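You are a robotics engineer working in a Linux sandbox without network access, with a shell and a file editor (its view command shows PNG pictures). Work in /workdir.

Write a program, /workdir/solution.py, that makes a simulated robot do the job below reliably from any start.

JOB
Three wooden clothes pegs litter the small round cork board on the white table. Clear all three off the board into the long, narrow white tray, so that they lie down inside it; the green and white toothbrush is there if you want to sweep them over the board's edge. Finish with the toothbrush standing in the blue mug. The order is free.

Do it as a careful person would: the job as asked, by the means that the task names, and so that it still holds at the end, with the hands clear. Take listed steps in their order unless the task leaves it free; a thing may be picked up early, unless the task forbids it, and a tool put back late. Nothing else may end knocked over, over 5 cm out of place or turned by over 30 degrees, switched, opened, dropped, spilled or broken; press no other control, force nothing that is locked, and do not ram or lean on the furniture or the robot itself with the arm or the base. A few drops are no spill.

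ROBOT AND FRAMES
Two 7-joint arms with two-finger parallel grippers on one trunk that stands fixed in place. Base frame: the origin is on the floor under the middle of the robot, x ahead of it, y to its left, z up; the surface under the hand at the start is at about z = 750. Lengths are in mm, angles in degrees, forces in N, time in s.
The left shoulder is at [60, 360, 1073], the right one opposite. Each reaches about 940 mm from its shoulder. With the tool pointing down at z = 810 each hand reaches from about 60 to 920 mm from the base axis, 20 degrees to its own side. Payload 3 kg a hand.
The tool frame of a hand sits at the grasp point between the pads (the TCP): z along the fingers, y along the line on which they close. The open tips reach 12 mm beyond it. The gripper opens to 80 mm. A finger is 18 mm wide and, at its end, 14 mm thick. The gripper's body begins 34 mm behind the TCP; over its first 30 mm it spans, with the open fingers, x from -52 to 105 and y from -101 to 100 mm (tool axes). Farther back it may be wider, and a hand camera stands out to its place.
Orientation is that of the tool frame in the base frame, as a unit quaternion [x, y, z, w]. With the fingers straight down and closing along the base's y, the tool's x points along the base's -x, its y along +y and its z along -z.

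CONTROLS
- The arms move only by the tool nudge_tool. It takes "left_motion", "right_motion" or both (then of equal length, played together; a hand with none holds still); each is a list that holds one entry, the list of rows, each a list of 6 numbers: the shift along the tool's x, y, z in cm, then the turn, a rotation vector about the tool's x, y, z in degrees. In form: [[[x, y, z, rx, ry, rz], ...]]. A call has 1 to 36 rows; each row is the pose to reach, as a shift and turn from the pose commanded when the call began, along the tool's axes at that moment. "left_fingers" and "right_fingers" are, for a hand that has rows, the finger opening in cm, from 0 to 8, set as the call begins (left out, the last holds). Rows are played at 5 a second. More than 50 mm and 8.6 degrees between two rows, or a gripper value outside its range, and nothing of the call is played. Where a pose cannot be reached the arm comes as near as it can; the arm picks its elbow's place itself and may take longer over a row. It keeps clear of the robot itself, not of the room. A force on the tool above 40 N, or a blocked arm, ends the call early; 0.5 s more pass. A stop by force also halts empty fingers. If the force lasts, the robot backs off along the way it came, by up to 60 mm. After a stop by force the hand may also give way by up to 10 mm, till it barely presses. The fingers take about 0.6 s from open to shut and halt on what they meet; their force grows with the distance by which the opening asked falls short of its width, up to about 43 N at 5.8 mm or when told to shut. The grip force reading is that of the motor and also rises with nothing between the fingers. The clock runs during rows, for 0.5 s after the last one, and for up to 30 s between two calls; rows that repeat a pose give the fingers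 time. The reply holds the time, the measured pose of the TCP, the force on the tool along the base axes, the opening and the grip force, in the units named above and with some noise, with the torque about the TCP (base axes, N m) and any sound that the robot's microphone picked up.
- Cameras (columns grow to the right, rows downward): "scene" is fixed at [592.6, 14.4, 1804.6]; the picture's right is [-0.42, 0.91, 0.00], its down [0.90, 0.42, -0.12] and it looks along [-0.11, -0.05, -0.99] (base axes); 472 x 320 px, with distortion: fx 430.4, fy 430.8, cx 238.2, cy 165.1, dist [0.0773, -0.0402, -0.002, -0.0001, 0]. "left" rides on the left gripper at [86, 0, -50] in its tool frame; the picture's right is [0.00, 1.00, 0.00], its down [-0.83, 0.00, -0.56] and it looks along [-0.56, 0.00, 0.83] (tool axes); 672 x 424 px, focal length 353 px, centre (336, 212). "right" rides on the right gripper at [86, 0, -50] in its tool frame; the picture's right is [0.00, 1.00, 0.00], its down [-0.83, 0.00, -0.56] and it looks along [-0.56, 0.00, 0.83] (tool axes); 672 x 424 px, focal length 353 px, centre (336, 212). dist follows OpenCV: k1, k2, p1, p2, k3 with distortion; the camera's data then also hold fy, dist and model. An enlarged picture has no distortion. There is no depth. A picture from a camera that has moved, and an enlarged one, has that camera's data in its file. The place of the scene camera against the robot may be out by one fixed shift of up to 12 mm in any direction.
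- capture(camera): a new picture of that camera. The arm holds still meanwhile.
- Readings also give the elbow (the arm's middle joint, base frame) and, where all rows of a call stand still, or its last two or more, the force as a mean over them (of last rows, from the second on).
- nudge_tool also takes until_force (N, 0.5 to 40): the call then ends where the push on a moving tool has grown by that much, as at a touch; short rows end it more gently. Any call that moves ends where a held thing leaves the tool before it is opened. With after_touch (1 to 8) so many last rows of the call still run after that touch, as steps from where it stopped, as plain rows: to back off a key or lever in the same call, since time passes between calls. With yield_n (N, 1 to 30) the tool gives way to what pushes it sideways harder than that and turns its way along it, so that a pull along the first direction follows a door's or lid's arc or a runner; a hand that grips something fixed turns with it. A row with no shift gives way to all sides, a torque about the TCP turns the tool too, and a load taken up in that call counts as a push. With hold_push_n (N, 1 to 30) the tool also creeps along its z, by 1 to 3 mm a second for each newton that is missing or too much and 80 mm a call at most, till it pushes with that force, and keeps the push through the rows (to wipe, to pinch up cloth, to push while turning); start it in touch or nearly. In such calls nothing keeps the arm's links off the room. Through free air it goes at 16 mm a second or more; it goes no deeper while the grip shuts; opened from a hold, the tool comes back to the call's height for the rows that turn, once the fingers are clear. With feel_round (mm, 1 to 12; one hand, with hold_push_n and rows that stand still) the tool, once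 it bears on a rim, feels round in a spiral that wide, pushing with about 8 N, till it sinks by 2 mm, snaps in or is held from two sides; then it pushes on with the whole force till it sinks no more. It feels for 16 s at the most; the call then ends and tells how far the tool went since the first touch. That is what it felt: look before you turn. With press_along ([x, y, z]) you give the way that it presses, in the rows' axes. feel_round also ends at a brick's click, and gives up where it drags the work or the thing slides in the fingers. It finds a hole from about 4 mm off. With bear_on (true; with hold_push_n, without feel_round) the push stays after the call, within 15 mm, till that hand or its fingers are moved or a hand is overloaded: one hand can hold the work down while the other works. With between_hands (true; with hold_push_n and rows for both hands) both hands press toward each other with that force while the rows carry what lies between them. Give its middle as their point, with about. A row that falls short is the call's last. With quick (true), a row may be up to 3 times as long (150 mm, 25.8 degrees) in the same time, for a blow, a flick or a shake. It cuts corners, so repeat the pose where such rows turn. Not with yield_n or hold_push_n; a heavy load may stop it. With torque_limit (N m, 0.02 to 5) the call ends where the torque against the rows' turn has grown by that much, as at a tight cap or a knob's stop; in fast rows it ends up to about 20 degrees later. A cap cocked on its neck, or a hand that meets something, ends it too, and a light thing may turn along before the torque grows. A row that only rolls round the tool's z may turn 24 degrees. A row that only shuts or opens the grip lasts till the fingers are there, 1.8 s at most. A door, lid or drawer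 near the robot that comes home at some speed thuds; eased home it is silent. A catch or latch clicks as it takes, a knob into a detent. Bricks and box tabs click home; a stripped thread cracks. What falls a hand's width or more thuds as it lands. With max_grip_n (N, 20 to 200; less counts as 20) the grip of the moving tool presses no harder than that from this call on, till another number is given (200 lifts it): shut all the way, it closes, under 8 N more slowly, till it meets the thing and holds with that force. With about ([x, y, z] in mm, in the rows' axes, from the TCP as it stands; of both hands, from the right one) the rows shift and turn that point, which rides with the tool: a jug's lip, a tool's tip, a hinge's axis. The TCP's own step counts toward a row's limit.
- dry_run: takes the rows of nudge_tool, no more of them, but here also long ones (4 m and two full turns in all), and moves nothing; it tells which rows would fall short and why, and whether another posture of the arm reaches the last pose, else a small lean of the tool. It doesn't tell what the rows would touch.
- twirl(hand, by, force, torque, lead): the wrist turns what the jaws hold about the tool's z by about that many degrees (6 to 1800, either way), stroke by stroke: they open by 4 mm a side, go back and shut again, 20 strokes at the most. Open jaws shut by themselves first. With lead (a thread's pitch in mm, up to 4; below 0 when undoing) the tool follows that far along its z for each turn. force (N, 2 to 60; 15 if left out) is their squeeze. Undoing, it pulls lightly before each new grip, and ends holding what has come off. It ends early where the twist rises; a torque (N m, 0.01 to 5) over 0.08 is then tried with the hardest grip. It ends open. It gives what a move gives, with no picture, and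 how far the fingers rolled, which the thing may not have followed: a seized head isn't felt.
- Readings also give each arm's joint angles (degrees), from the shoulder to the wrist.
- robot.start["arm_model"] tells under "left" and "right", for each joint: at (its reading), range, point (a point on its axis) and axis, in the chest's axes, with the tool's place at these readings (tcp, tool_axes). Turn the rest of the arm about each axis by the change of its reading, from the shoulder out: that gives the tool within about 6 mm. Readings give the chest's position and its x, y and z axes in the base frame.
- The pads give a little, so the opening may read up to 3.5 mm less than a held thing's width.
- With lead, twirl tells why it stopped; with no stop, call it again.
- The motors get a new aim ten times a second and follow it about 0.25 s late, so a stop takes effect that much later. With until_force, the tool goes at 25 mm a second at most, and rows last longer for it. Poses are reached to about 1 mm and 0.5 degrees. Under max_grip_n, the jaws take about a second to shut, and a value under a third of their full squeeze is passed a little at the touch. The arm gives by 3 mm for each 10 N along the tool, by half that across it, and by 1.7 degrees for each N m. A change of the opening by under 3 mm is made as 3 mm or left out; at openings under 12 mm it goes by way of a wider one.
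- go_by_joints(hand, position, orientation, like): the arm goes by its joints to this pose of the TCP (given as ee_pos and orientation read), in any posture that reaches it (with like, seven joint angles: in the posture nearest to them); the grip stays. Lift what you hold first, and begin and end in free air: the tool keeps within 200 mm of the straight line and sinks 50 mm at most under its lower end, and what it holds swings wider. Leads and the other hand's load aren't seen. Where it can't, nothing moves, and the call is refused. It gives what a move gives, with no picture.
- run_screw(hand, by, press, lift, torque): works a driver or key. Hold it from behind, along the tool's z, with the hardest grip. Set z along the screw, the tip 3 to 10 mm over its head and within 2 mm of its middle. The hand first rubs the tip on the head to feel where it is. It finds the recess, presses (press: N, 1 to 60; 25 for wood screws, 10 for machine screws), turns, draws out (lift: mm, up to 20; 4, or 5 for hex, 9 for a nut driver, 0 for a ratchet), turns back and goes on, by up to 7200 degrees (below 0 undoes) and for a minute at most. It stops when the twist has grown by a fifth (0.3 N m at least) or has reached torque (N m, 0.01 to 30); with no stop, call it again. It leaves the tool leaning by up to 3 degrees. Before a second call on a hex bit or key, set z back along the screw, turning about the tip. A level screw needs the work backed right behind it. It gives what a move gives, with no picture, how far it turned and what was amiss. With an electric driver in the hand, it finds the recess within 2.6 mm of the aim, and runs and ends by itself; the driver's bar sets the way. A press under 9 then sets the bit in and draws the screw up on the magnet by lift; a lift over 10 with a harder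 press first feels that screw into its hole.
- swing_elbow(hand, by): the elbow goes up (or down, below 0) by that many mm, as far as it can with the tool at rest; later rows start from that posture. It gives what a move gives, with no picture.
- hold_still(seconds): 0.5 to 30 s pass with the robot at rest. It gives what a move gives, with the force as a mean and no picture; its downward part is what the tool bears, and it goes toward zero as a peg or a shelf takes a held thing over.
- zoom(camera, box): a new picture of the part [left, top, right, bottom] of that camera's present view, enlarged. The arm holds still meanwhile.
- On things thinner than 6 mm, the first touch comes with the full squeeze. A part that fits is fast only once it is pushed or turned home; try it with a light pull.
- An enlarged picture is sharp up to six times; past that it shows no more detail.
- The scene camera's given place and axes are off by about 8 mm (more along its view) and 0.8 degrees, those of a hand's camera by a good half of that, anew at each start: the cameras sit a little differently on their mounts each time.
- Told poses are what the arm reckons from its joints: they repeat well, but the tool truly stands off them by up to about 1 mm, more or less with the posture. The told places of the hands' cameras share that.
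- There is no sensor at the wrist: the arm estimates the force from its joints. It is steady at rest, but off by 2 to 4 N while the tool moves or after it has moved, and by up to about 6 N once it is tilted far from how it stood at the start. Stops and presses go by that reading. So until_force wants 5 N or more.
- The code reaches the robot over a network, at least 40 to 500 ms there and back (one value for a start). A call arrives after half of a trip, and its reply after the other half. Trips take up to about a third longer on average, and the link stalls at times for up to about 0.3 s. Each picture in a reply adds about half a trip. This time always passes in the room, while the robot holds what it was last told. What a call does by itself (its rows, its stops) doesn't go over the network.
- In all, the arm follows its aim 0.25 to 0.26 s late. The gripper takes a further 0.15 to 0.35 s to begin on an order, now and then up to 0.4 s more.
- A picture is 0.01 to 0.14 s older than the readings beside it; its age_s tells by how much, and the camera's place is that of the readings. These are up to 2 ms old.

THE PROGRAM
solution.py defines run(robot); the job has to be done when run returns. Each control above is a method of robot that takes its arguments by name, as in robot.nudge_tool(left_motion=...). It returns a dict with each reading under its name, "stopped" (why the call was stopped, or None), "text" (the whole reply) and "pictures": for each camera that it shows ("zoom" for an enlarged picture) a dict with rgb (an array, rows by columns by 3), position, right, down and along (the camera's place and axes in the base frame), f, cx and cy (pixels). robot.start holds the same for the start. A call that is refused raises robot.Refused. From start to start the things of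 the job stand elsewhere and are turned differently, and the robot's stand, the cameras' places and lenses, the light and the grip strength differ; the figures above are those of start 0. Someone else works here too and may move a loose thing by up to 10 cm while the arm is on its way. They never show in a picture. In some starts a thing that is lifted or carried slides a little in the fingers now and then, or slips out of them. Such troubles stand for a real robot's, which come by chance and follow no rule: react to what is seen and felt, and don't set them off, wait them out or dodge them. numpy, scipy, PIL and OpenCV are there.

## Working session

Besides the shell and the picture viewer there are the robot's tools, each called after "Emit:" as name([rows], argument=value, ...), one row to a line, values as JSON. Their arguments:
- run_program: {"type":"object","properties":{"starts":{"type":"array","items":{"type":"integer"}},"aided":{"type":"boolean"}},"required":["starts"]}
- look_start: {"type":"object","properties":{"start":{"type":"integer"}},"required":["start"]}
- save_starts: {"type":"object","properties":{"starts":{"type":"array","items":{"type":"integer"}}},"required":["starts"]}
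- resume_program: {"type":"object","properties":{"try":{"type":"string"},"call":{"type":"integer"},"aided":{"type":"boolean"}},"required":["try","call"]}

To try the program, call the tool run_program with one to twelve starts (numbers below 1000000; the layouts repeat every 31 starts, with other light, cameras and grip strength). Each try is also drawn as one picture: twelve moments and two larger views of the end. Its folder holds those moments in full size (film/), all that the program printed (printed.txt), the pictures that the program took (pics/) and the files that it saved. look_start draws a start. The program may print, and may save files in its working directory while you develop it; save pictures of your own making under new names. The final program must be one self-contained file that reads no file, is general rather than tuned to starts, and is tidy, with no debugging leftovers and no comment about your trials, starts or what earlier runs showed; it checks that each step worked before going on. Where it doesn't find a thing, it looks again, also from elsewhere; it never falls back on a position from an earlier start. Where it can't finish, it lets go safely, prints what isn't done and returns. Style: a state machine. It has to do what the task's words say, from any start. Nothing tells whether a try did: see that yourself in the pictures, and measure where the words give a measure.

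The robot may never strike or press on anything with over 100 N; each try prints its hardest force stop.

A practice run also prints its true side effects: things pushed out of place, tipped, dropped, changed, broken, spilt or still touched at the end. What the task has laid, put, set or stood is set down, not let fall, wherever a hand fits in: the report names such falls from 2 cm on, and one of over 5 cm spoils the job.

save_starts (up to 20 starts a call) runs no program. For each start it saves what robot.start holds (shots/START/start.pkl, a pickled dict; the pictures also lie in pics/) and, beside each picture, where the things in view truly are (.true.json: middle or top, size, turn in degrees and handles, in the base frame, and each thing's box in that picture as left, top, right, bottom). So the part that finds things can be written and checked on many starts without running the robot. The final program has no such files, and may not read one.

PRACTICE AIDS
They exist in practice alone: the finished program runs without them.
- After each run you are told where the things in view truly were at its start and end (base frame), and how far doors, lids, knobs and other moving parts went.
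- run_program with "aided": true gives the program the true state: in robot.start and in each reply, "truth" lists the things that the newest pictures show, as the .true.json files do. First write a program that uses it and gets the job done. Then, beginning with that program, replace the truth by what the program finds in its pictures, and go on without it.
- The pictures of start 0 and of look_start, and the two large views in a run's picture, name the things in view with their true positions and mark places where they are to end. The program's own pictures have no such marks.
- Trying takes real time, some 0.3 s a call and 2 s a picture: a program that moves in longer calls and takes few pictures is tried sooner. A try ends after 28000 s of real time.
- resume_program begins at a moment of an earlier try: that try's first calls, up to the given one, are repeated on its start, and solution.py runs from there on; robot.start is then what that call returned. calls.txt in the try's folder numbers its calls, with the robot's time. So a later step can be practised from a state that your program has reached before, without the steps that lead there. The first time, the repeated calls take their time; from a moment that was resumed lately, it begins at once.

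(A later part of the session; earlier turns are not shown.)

View /workdir/view/m0.png

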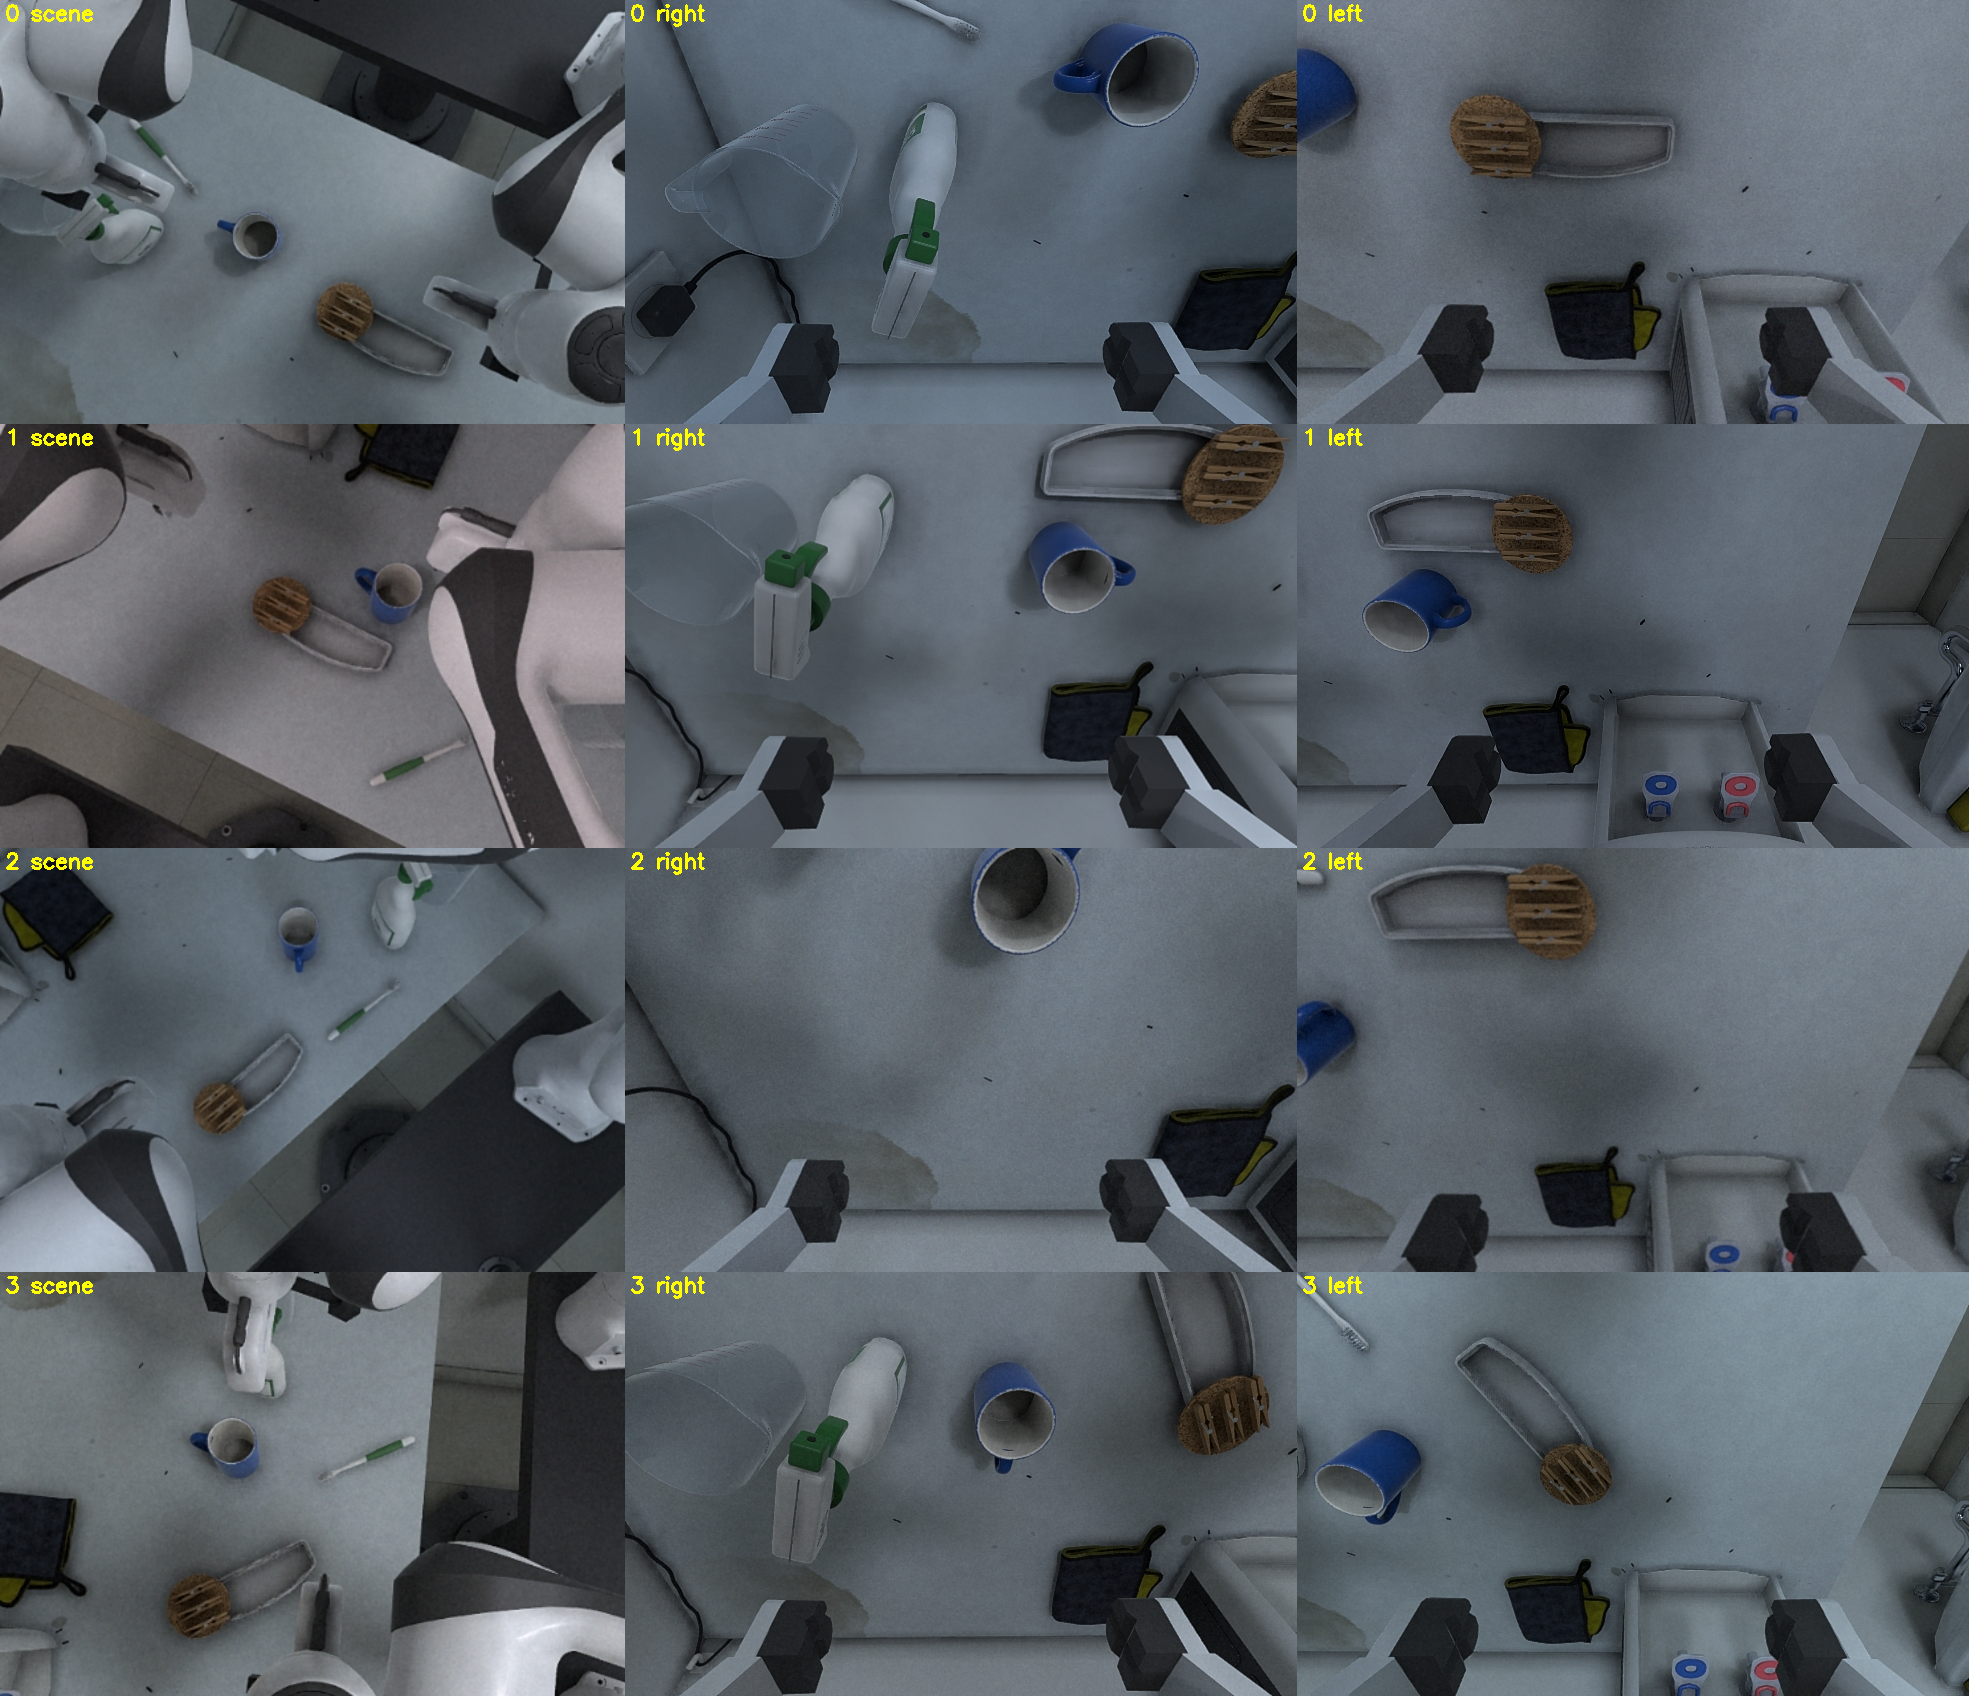

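View /workdir/view/m1.png

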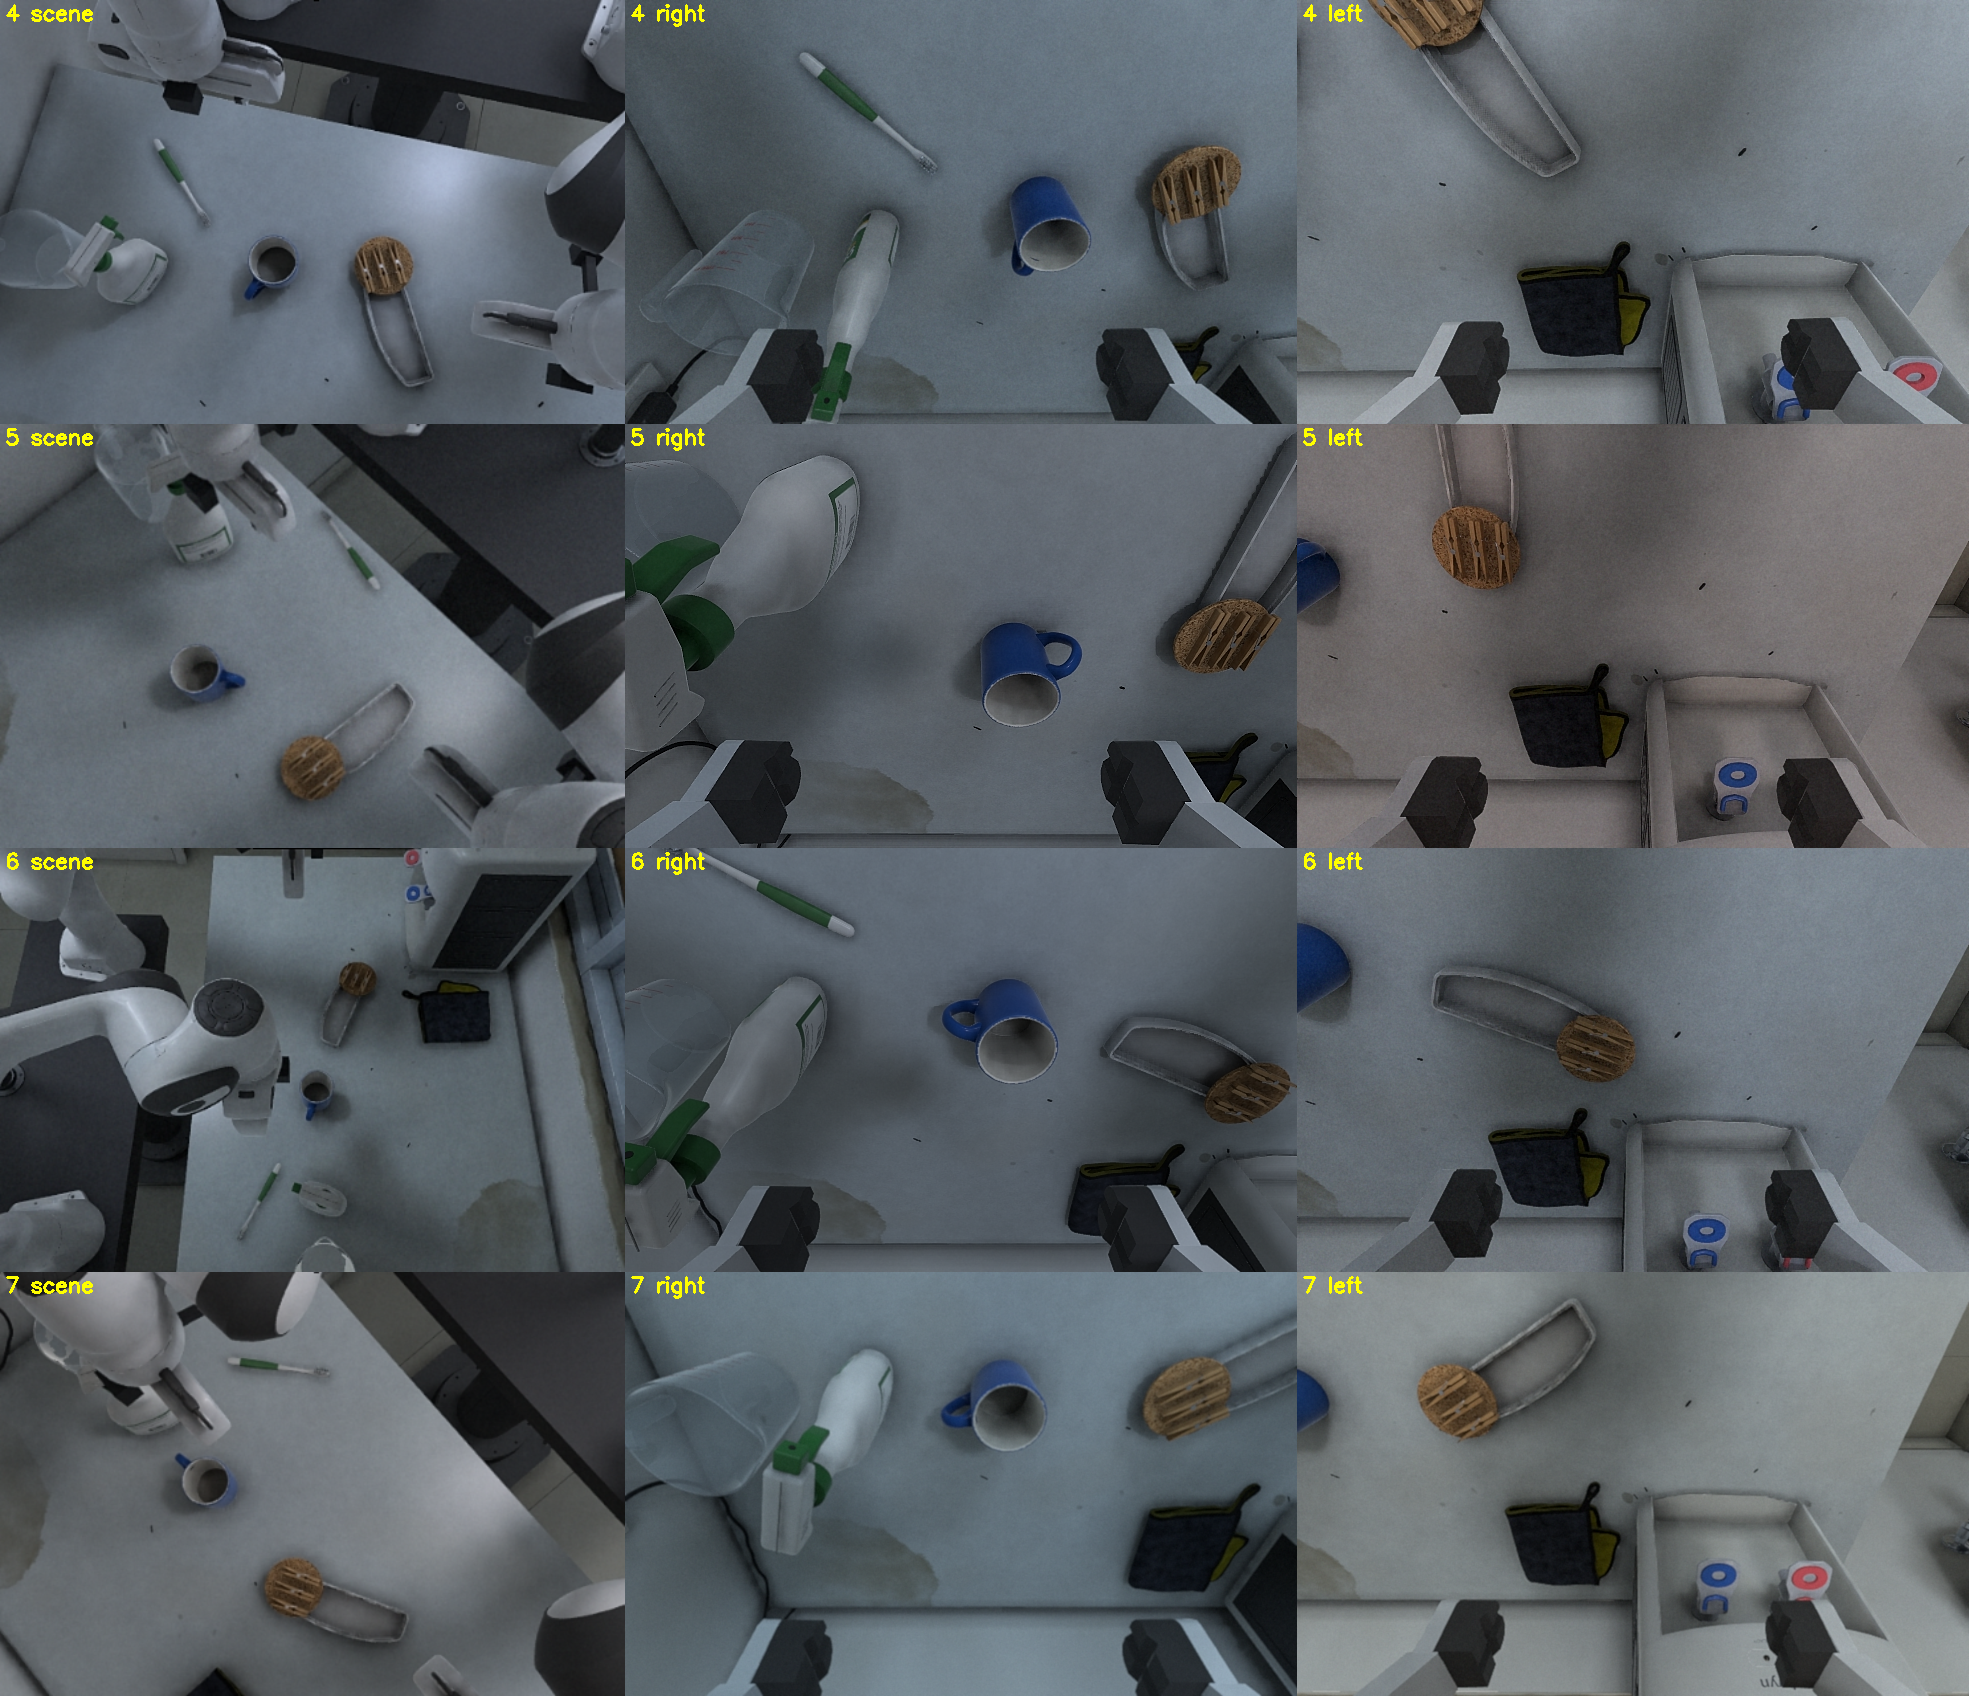

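```bash
cd /workdir; cat > dev/base.py <<'E'
import numpy as np, pickle, cv2
from scipy.spatial.transform import Rotation as Rot
DOWN=np.array([[-1.,0,0],[0,1,0],[0,0,-1]])
def Rz(a): return Rot.from_euler('z',a,degrees=True).as_matrix()
def Ry(a): return Rot.from_euler('y',a,degrees=True).as_matrix()
def Rx(a): return Rot.from_euler('x',a,degrees=True).as_matrix()
class Bot:
    def __init__(s,robot):
        s.r=robot; s.last=robot.start; s.log=[]
    def pose(s,h):
        return np.array(s.last[h+'_ee_pos'],float), Rot.from_quat(s.last[h+'_orientation']).as_matrix()
    def call(s,name,**k):
        r=getattr(s.r,name)(**k)
        if 'left_ee_pos' in r: s.last=r
        return r
    def move(s,h,p,R=None,fingers=None,step=40,astep=8,**kw):
        while True:
            p0,R0=s.pose(h)
            R1=R0 if R is None else R
            d=R0.T@(np.array(p,float)-p0); rv=Rot.from_matrix(R0.T@R1).as_rotvec(degrees=True)
            n=max(1,int(np.ceil(max(np.linalg.norm(d)/step,np.linalg.norm(rv)/astep))))
            rows=[list(np.r_[d/10,rv]*(i+1)/n) for i in range(min(n,36))]
            k={h+'_motion':[[[float(x) for x in r] for r in rows]]}
            if fingers is not None: k[h+'_fingers']=fingers/10
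            r=s.call('nudge_tool',**k,**kw)
            if r['stopped']: print('STOP',r['stopped'])
            if n<=36 or r['stopped']: return r
    def snap(s,cam,tag,box=None):
        r=s.call('capture',camera=cam) if box is None else s.call('zoom',camera=cam,box=box)
        pic=list(r['pictures'].values())[0]
        s.log.append(dict(tag=tag,cam=cam,pic=pic,state={k:v for k,v in s.last.items() if k not in('pictures',)},truth=r.get('truth')))
        return pic
    def save(s,name='log.pkl'):
        pickle.dump(s.log,open(name,'wb'))
def find(truth,name): return [t for t in truth if t['name']==name]
E
cat > dev/ex1.py <<'E'
def run(robot):
    b=Bot(robot)
    T=robot.start['truth']
    if isinstance(T,dict): print(T.keys())
    co=np.array(find(T,'coaster')[0]['centre']); tr=find(T,'drip tray')[0]
    tb=find(T,'old toothbrush')[0]; mug=find(T,'mug')[0]
    r=b.move('left',[co[0],co[1],920],DOWN)
    print(r.keys(), r['pictures'].keys()); print(r['text'])
    b.snap('left','co')
    r=b.call('capture',camera='left'); print(r.keys()); print(r['text'])
    b.move('left',[co[0]-20,co[1]+30,860],DOWN)
    b.snap('left','co2')
    b.snap('left','co2z',[200,40,420,220])
    b.move('left',[tr['centre'][0],tr['centre'][1]+20,850],DOWN@Ry(30))
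    b.snap('left','tray')
    b.move('left',[co[0],co[1]+50,950],DOWN,fingers=0)
    b.snap('left','shut')
    b.move('left',[500,150,1000],DOWN,fingers=30)
    # right looks at toothbrush
    c=np.array(tb['centre'])
    b.move('right',[450,-280,1100],DOWN)
    b.move('right',[c[0]-30,c[1],900],DOWN)
    b.snap('right','tb')
    b.move('right',[450,-200,1080],DOWN)
    # look at the left hand from the side
    Rr=Rz(90)@DOWN@Ry(-55)
    b.move('right',[500,-60,1050],Rr)
    b.snap('right','hand_side')
    b.move('left',[500,150,1000],Rz(90)@DOWN)
    b.snap('right','hand_back')
    b.move('left',[500,150,1000],Rz(90)@DOWN,fingers=80)
    b.move('left',[500,150,1000],Rz(90)@DOWN,fingers=80)
    b.snap('right','hand_back_open')
    b.save()
E
cat dev/base.py dev/ex1.py > solution.py
```

```text
(no output)
```

Emit:
run_program(starts=[0], aided=true)

```text
start 0: the program ran to its end; ended at 22 s after 22 calls; force stops 0; side effects: none; picture: runs/003_start0/film.png
truly, at the start (base frame, mm): clothes peg middle [666.0, 77.0, 784.0], turned 87.0 degrees; drip tray middle [646.0, 164.0, 761.0], turned 88.0 degrees; clothes peg middle [610.0, 79.0, 784.0], turned 87.0 degrees; clothes peg middle [638.0, 78.0, 784.0], turned 87.0 degrees; old toothbrush middle [516.0, -348.0, 758.0], turned 67.0 degrees; mug middle [581.0, -134.0, 797.0], turned -85.0 degrees; spray bottle trigger middle [636.0, -308.0, 975.0], turned to -0.0 degrees (shut 0.0, open 20.0); spray bottle middle [671.0, -320.0, 885.0], turned -20.0 degrees; measuring jug middle [675.0, -475.0, 822.0], turned -90.0 degrees; coaster middle [632.0, 76.0, 776.0], turned 87.0 degrees; blue cold water paddle middle [850.0, 398.0, 950.0], turned to -0.0 degrees (shut 0.0, open 20.0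); dispenser plug middle [770.0, -575.0, 930.0], turned 180.0 degrees; red hot water paddle middle [854.0, 501.0, 950.0], turned to -0.0 degrees (shut 0.0, open 20.0)
truly, at the end (base frame, mm): clothes peg middle [666.0, 77.0, 784.0], turned 87.0 degrees; drip tray middle [646.0, 164.0, 761.0], turned 88.0 degrees; clothes peg middle [610.0, 79.0, 784.0], turned 87.0 degrees; clothes peg middle [638.0, 78.0, 784.0], turned 87.0 degrees; old toothbrush middle [516.0, -348.0, 758.0], turned 67.0 degrees; mug middle [581.0, -134.0, 797.0], turned -85.0 degrees; coaster middle [632.0, 76.0, 776.0], turned 87.0 degrees; spray bottle trigger middle [636.0, -308.0, 975.0], turned to -0.0 degrees (shut 0.0, open 20.0); spray bottle middle [671.0, -320.0, 885.0], turned -20.0 degrees; dry dropping middle [711.0, 378.0, 752.0], turned -35.0 degrees; blue cold water paddle middle [850.0, 398.0, 950.0], turned to -0.0 degrees (shut 0.0, open 20.0)
truly, parts that move: spray bottle trigger turns from 0 (shut) to 20 (open) degrees: -0 at the start, -0 to -0 on the way, -0 at the end; blue cold water paddle turns from 0 (shut) to 20 (open) degrees: -0 at the start, -0 to -0 on the way, -0 at the end; red hot water paddle turns from 0 (shut) to 20 (open) degrees: -0 at the start, -0 to -0 on the way, -0 at the end
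dict_keys(['stopped', 'text', 'time', 'left_ee_pos', 'left_orientation', 'left_contact_force', 'left_wrist_torque', 'left_width', 'left_grasp_force', 'left_joint angles', 'left_elbow', 'right_ee_pos', 'right_orientation', 'right_contact_force', 'right_wrist_torque', 'right_width', 'right_grasp_force', 'right_joint angles', 'right_elbow', "left joints allow a turn about the tool's z of", 'chest position', 'chest axes', 'truth', 'pictures']) dict_keys([])
time: 2.0
left_ee_pos: [632.2, 75.7, 920.5]
left_orientation: [0.0, 1.0, 0.001, -0.001]
left_contact_force: [1.2, 0.7, 0.5]
left_wrist_torque: [-0.13, 0.08, -0.07]
left_width: 79.9
left_grasp_force: 0.0
left_joint angles: [16.6, 25.9, 10.7, 106.3, -6.3, 48.4, 30.5]
left_elbow: [258.1, 285.0, 1322.1]
right_ee_pos: [589.0, -279.2, 1108.3]
right_orientation: [0.0, 1.0, 0.0, 0.0]
right_contact_force: [0.7, 0.9, 0.8]
right_wrist_torque: [-0.06, 0.01, 0.03]
right_width: 79.9
right_grasp_force: 0.1
right_joint angles: [5.6, -3.6, 3.0, 117.3, 0.2, 66.3, 8.5]
right_elbow: [121.9, -350.0, 1393.9]
left joints allow a turn about the tool's z of: [270.0, -100.0]
chest position: [-0.3, -0.0, 1073.1]
chest axes: [[1.0, 0.0, 0.0002], [0.0, 1.0, -0.0001], [-0.0002, 0.0001, 1.0]]
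dict_keys(['stopped', 'text', 'taken', 'truth', 'pictures'])
taken
```

```bash
cd /workdir; ls -R runs/003_start0 | head -60; cat runs/003_start0/calls.txt | cut -c1-200 | head -30; cat > dev/showlog.py <<'E'
import pickle,sys,cv2,numpy as np
L=pickle.load(open(sys.argv[1],'rb'))
idx=[int(x) for x in sys.argv[3:]] or range(len(L))
ims=[]
for i in idx:
    e=L[i]; im=e['pic']['rgb']
    im=np.clip(im.astype(float)*1.4,0,255).astype(np.uint8)
    s=min(672/im.shape[1],424/im.shape[0]); im=cv2.resize(im,None,fx=s,fy=s,interpolation=cv2.INTER_AREA)
    c=np.zeros((424,672,3),np.uint8); c[:im.shape[0],:im.shape[1]]=im
    cv2.putText(c,f"{i} {e['tag']}",(5,20),0,0.7,(255,255,0),2); ims.append(c)
n=3 if len(ims)>4 else 2
while len(ims)%n: ims.append(ims[0]*0)
cv2.imwrite(sys.argv[2],np.vstack([np.hstack(ims[i:i+n]) for i in range(0,len(ims),n)])[...,::-1])
E
python3 dev/showlog.py runs/003_start0/log.pkl view/a.png
```

```text
runs/003_start0:
calls.txt
film
film.png
log.pkl
pics
printed.txt
solution.py

runs/003_start0/film:
00_0s.png
01_0s.png
02_6s.png
03_6s.png
04_6s.png
05_13s.png
06_13s.png
07_19s.png
08_19s.png
09_19s.png
10_22s.png
11_22s.png

runs/003_start0/pics:
000_left.json
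000_left.png
000_right.json
000_right.png
000_scene.json
000_scene.png
002_left.json
002_left.png
003_left.json
003_left.png
005_left.json
005_left.png
006_zoom.json
006_zoom.png
008_left.json
008_left.png
011_left.json
011_left.png
015_right.json
015_right.png
019_right.json
019_right.png
022_right.json
022_right.png
025_right.json
025_right.png
1 2.0 s nudge_tool
2 2.0 s capture
3 2.1 s capture
4 3.1 s nudge_tool
5 3.2 s capture
6 3.3 s zoom
7 4.8 s nudge_tool
8 4.9 s capture
9 6.5 s nudge_tool
10 6.5 s capture
11 8.1 s nudge_tool
12 9.4 s nudge_tool
13 11.2 s nudge_tool
14 11.4 s capture
15 13.2 s nudge_tool
16 16.4 s nudge_tool
17 16.4 s capture
18 19.4 s nudge_tool
19 19.5 s capture
20 20.9 s nudge_tool
21 21.7 s nudge_tool
22 21.8 s capture
```

View /workdir/view/a.png

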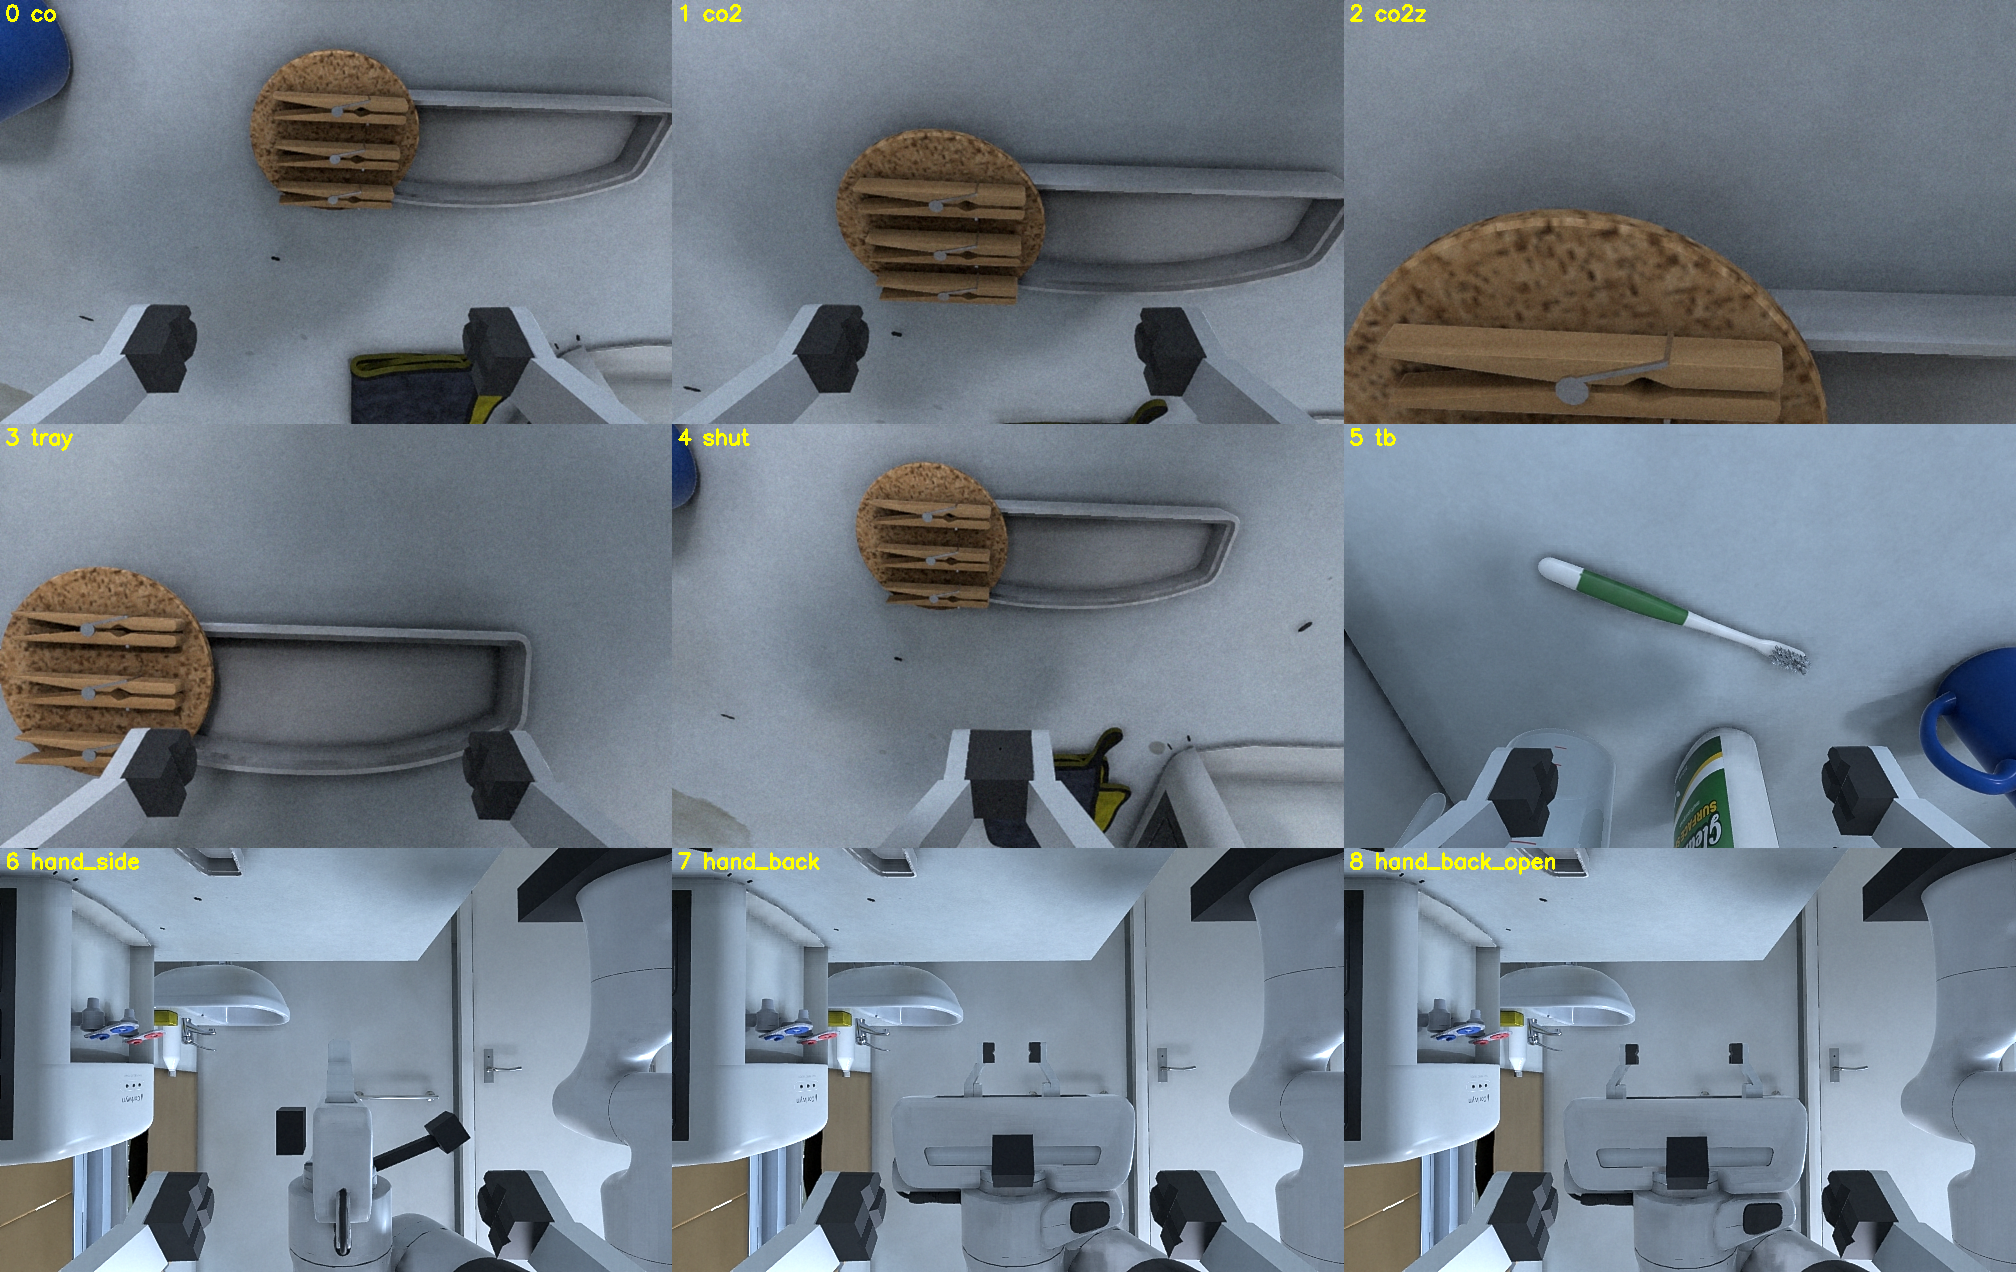

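```bash
cd /workdir; cat > dev/rect.py <<'E'
import pickle,sys,cv2,numpy as np
def project(pic,P):
    d=np.asarray(P,float)-pic['position']
    z=d@pic['along']; x=d@pic['right']/z; y=d@pic['down']/z
    if 'dist' in pic and pic['dist'] is not None:
        k1,k2,p1,p2,k3=pic['dist']; r2=x*x+y*y; g=1+k1*r2+k2*r2**2+k3*r2**3
        x,y=x*g+2*p1*x*y+p2*(r2+2*x*x), y*g+p1*(r2+2*y*y)+2*p2*x*y
    return np.stack([pic['cx']+pic['f']*x,pic['cy']+pic.get('fy',pic['f'])*y],-1)
def rect(pic,o,u,v,ur,vr,s=4,gain=1.4,grid=10):
    U,V=np.meshgrid(np.arange(ur[0],ur[1],1/s),np.arange(vr[0],vr[1],1/s))
    P=np.array(o,float)+U[...,None]*np.array(u,float)+V[...,None]*np.array(v,float)
    uv=project(pic,P).astype(np.float32)-0.5
    im=cv2.remap(pic['rgb'],uv[...,0],uv[...,1],cv2.INTER_CUBIC)
    im=np.clip(im*gain,0,255).astype(np.uint8)
    if grid:
        ov=im.copy()
        for a in range(int(np.ceil(ur[0]/grid))*grid,ur[1],grid):
            x=int((a-ur[0])*s); cv2.line(ov,(x,0),(x,im.shape[0]),(255,0,0) if a==0 else (255,255,0),1)
        for a in range(int(np.ceil(vr[0]/grid))*grid,vr[1],grid):
            y=int((a-vr[0])*s); cv2.line(ov,(0,y),(im.shape[1],y),(255,0,0) if a==0 else (255,255,0),1)
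        im=cv2.addWeighted(im,0.75,ov,0.25,0)
        for a in range(int(np.ceil(ur[0]/20))*20,ur[1],20): cv2.putText(im,str(a),(int((a-ur[0])*s),12),0,0.4,(255,0,0),1)
        for a in range(int(np.ceil(vr[0]/20))*20,vr[1],20): cv2.putText(im,str(a),(0,int((a-vr[0])*s)),0,0.4,(255,0,0),1)
    return im
E
python3 - <<'E'
import sys; sys.path.insert(0,'dev')
from rect import *
L=pickle.load(open('runs/003_start0/log.pkl','rb'))
for e in L: print(e['tag'],e['pic']['rgb'].shape,e['pic']['position'],e['pic']['f'],e['pic']['cx'],e['pic']['cy'],e['state']['left_ee_pos'],e['state']['left_width'])
a=rect(L[6]['pic'],[500,150,1000],[-1,0,0],[0,0,-1],(-120,120),(-170,30),s=4)
b=rect(L[8]['pic'],[500,150,1000],[-1,0,0],[0,0,-1],(-120,120),(-170,30),s=4)
t=np.radians(88); u=[np.cos(t),np.sin(t),0]; v=[np.sin(t),-np.cos(t),0]
c=rect(L[3]['pic'],[646,164,773],u,v,(-120,120),(-60,60),s=4)
d=rect(L[3]['pic'],[646,164,752],u,v,(-120,120),(-60,60),s=4)
t=np.radians(67); u=[np.cos(t),np.sin(t),0]; v=[np.sin(t),-np.cos(t),0]
e=rect(L[5]['pic'],[516,-348,756],u,v,(-120,120),(-30,30),s=4)
t=np.radians(87); u=[np.cos(t),np.sin(t),0]; v=[np.sin(t),-np.cos(t),0]
f=rect(L[1]['pic'],[610,79,789],u,v,(-60,60),(-15,15),s=8)
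cv2.imwrite('view/a.png',np.vstack([np.hstack([a,b]),np.hstack([c,d]),np.hstack([e,f])])[...,::-1])
E
```

```text
co (424, 672, 3) [546.   74.9 970.4] 353.4 336.0 212.0 [632.2, 75.7, 920.5] 79.9
co2 (424, 672, 3) [525.9 105.8 909.1] 353.4 336.0 212.0 [611.8, 106.5, 859.0] 79.9
co2z (424, 672, 3) [526.  105.8 909. ] 832.3 397.2 405.2 [611.8, 106.5, 859.0] 79.9
tray (424, 672, 3) [596.4 183.6 936.3] 353.4 336.0 212.0 [645.8, 183.6, 850.6] 79.9
shut (424, 672, 3) [ 546.7  124.5 1000.5] 353.4 336.0 212.0 [632.6, 125.7, 950.1] 0.0
tb (424, 672, 3) [ 399.7 -348.6  950.3] 353.4 336.0 212.0 [499.4, 151.1, 999.4] 29.9
hand_side (424, 672, 3) [ 500.5 -150.6 1008.3] 353.4 336.0 212.0 [499.7, 150.9, 999.3] 29.9
hand_back (424, 672, 3) [ 500.2 -151.4 1008.7] 353.4 336.0 212.0 [500.1, 150.0, 999.7] 29.9
hand_back_open (424, 672, 3) [ 500.2 -151.4 1008.7] 353.4 336.0 212.0 [499.9, 149.8, 1000.9] 79.9
```

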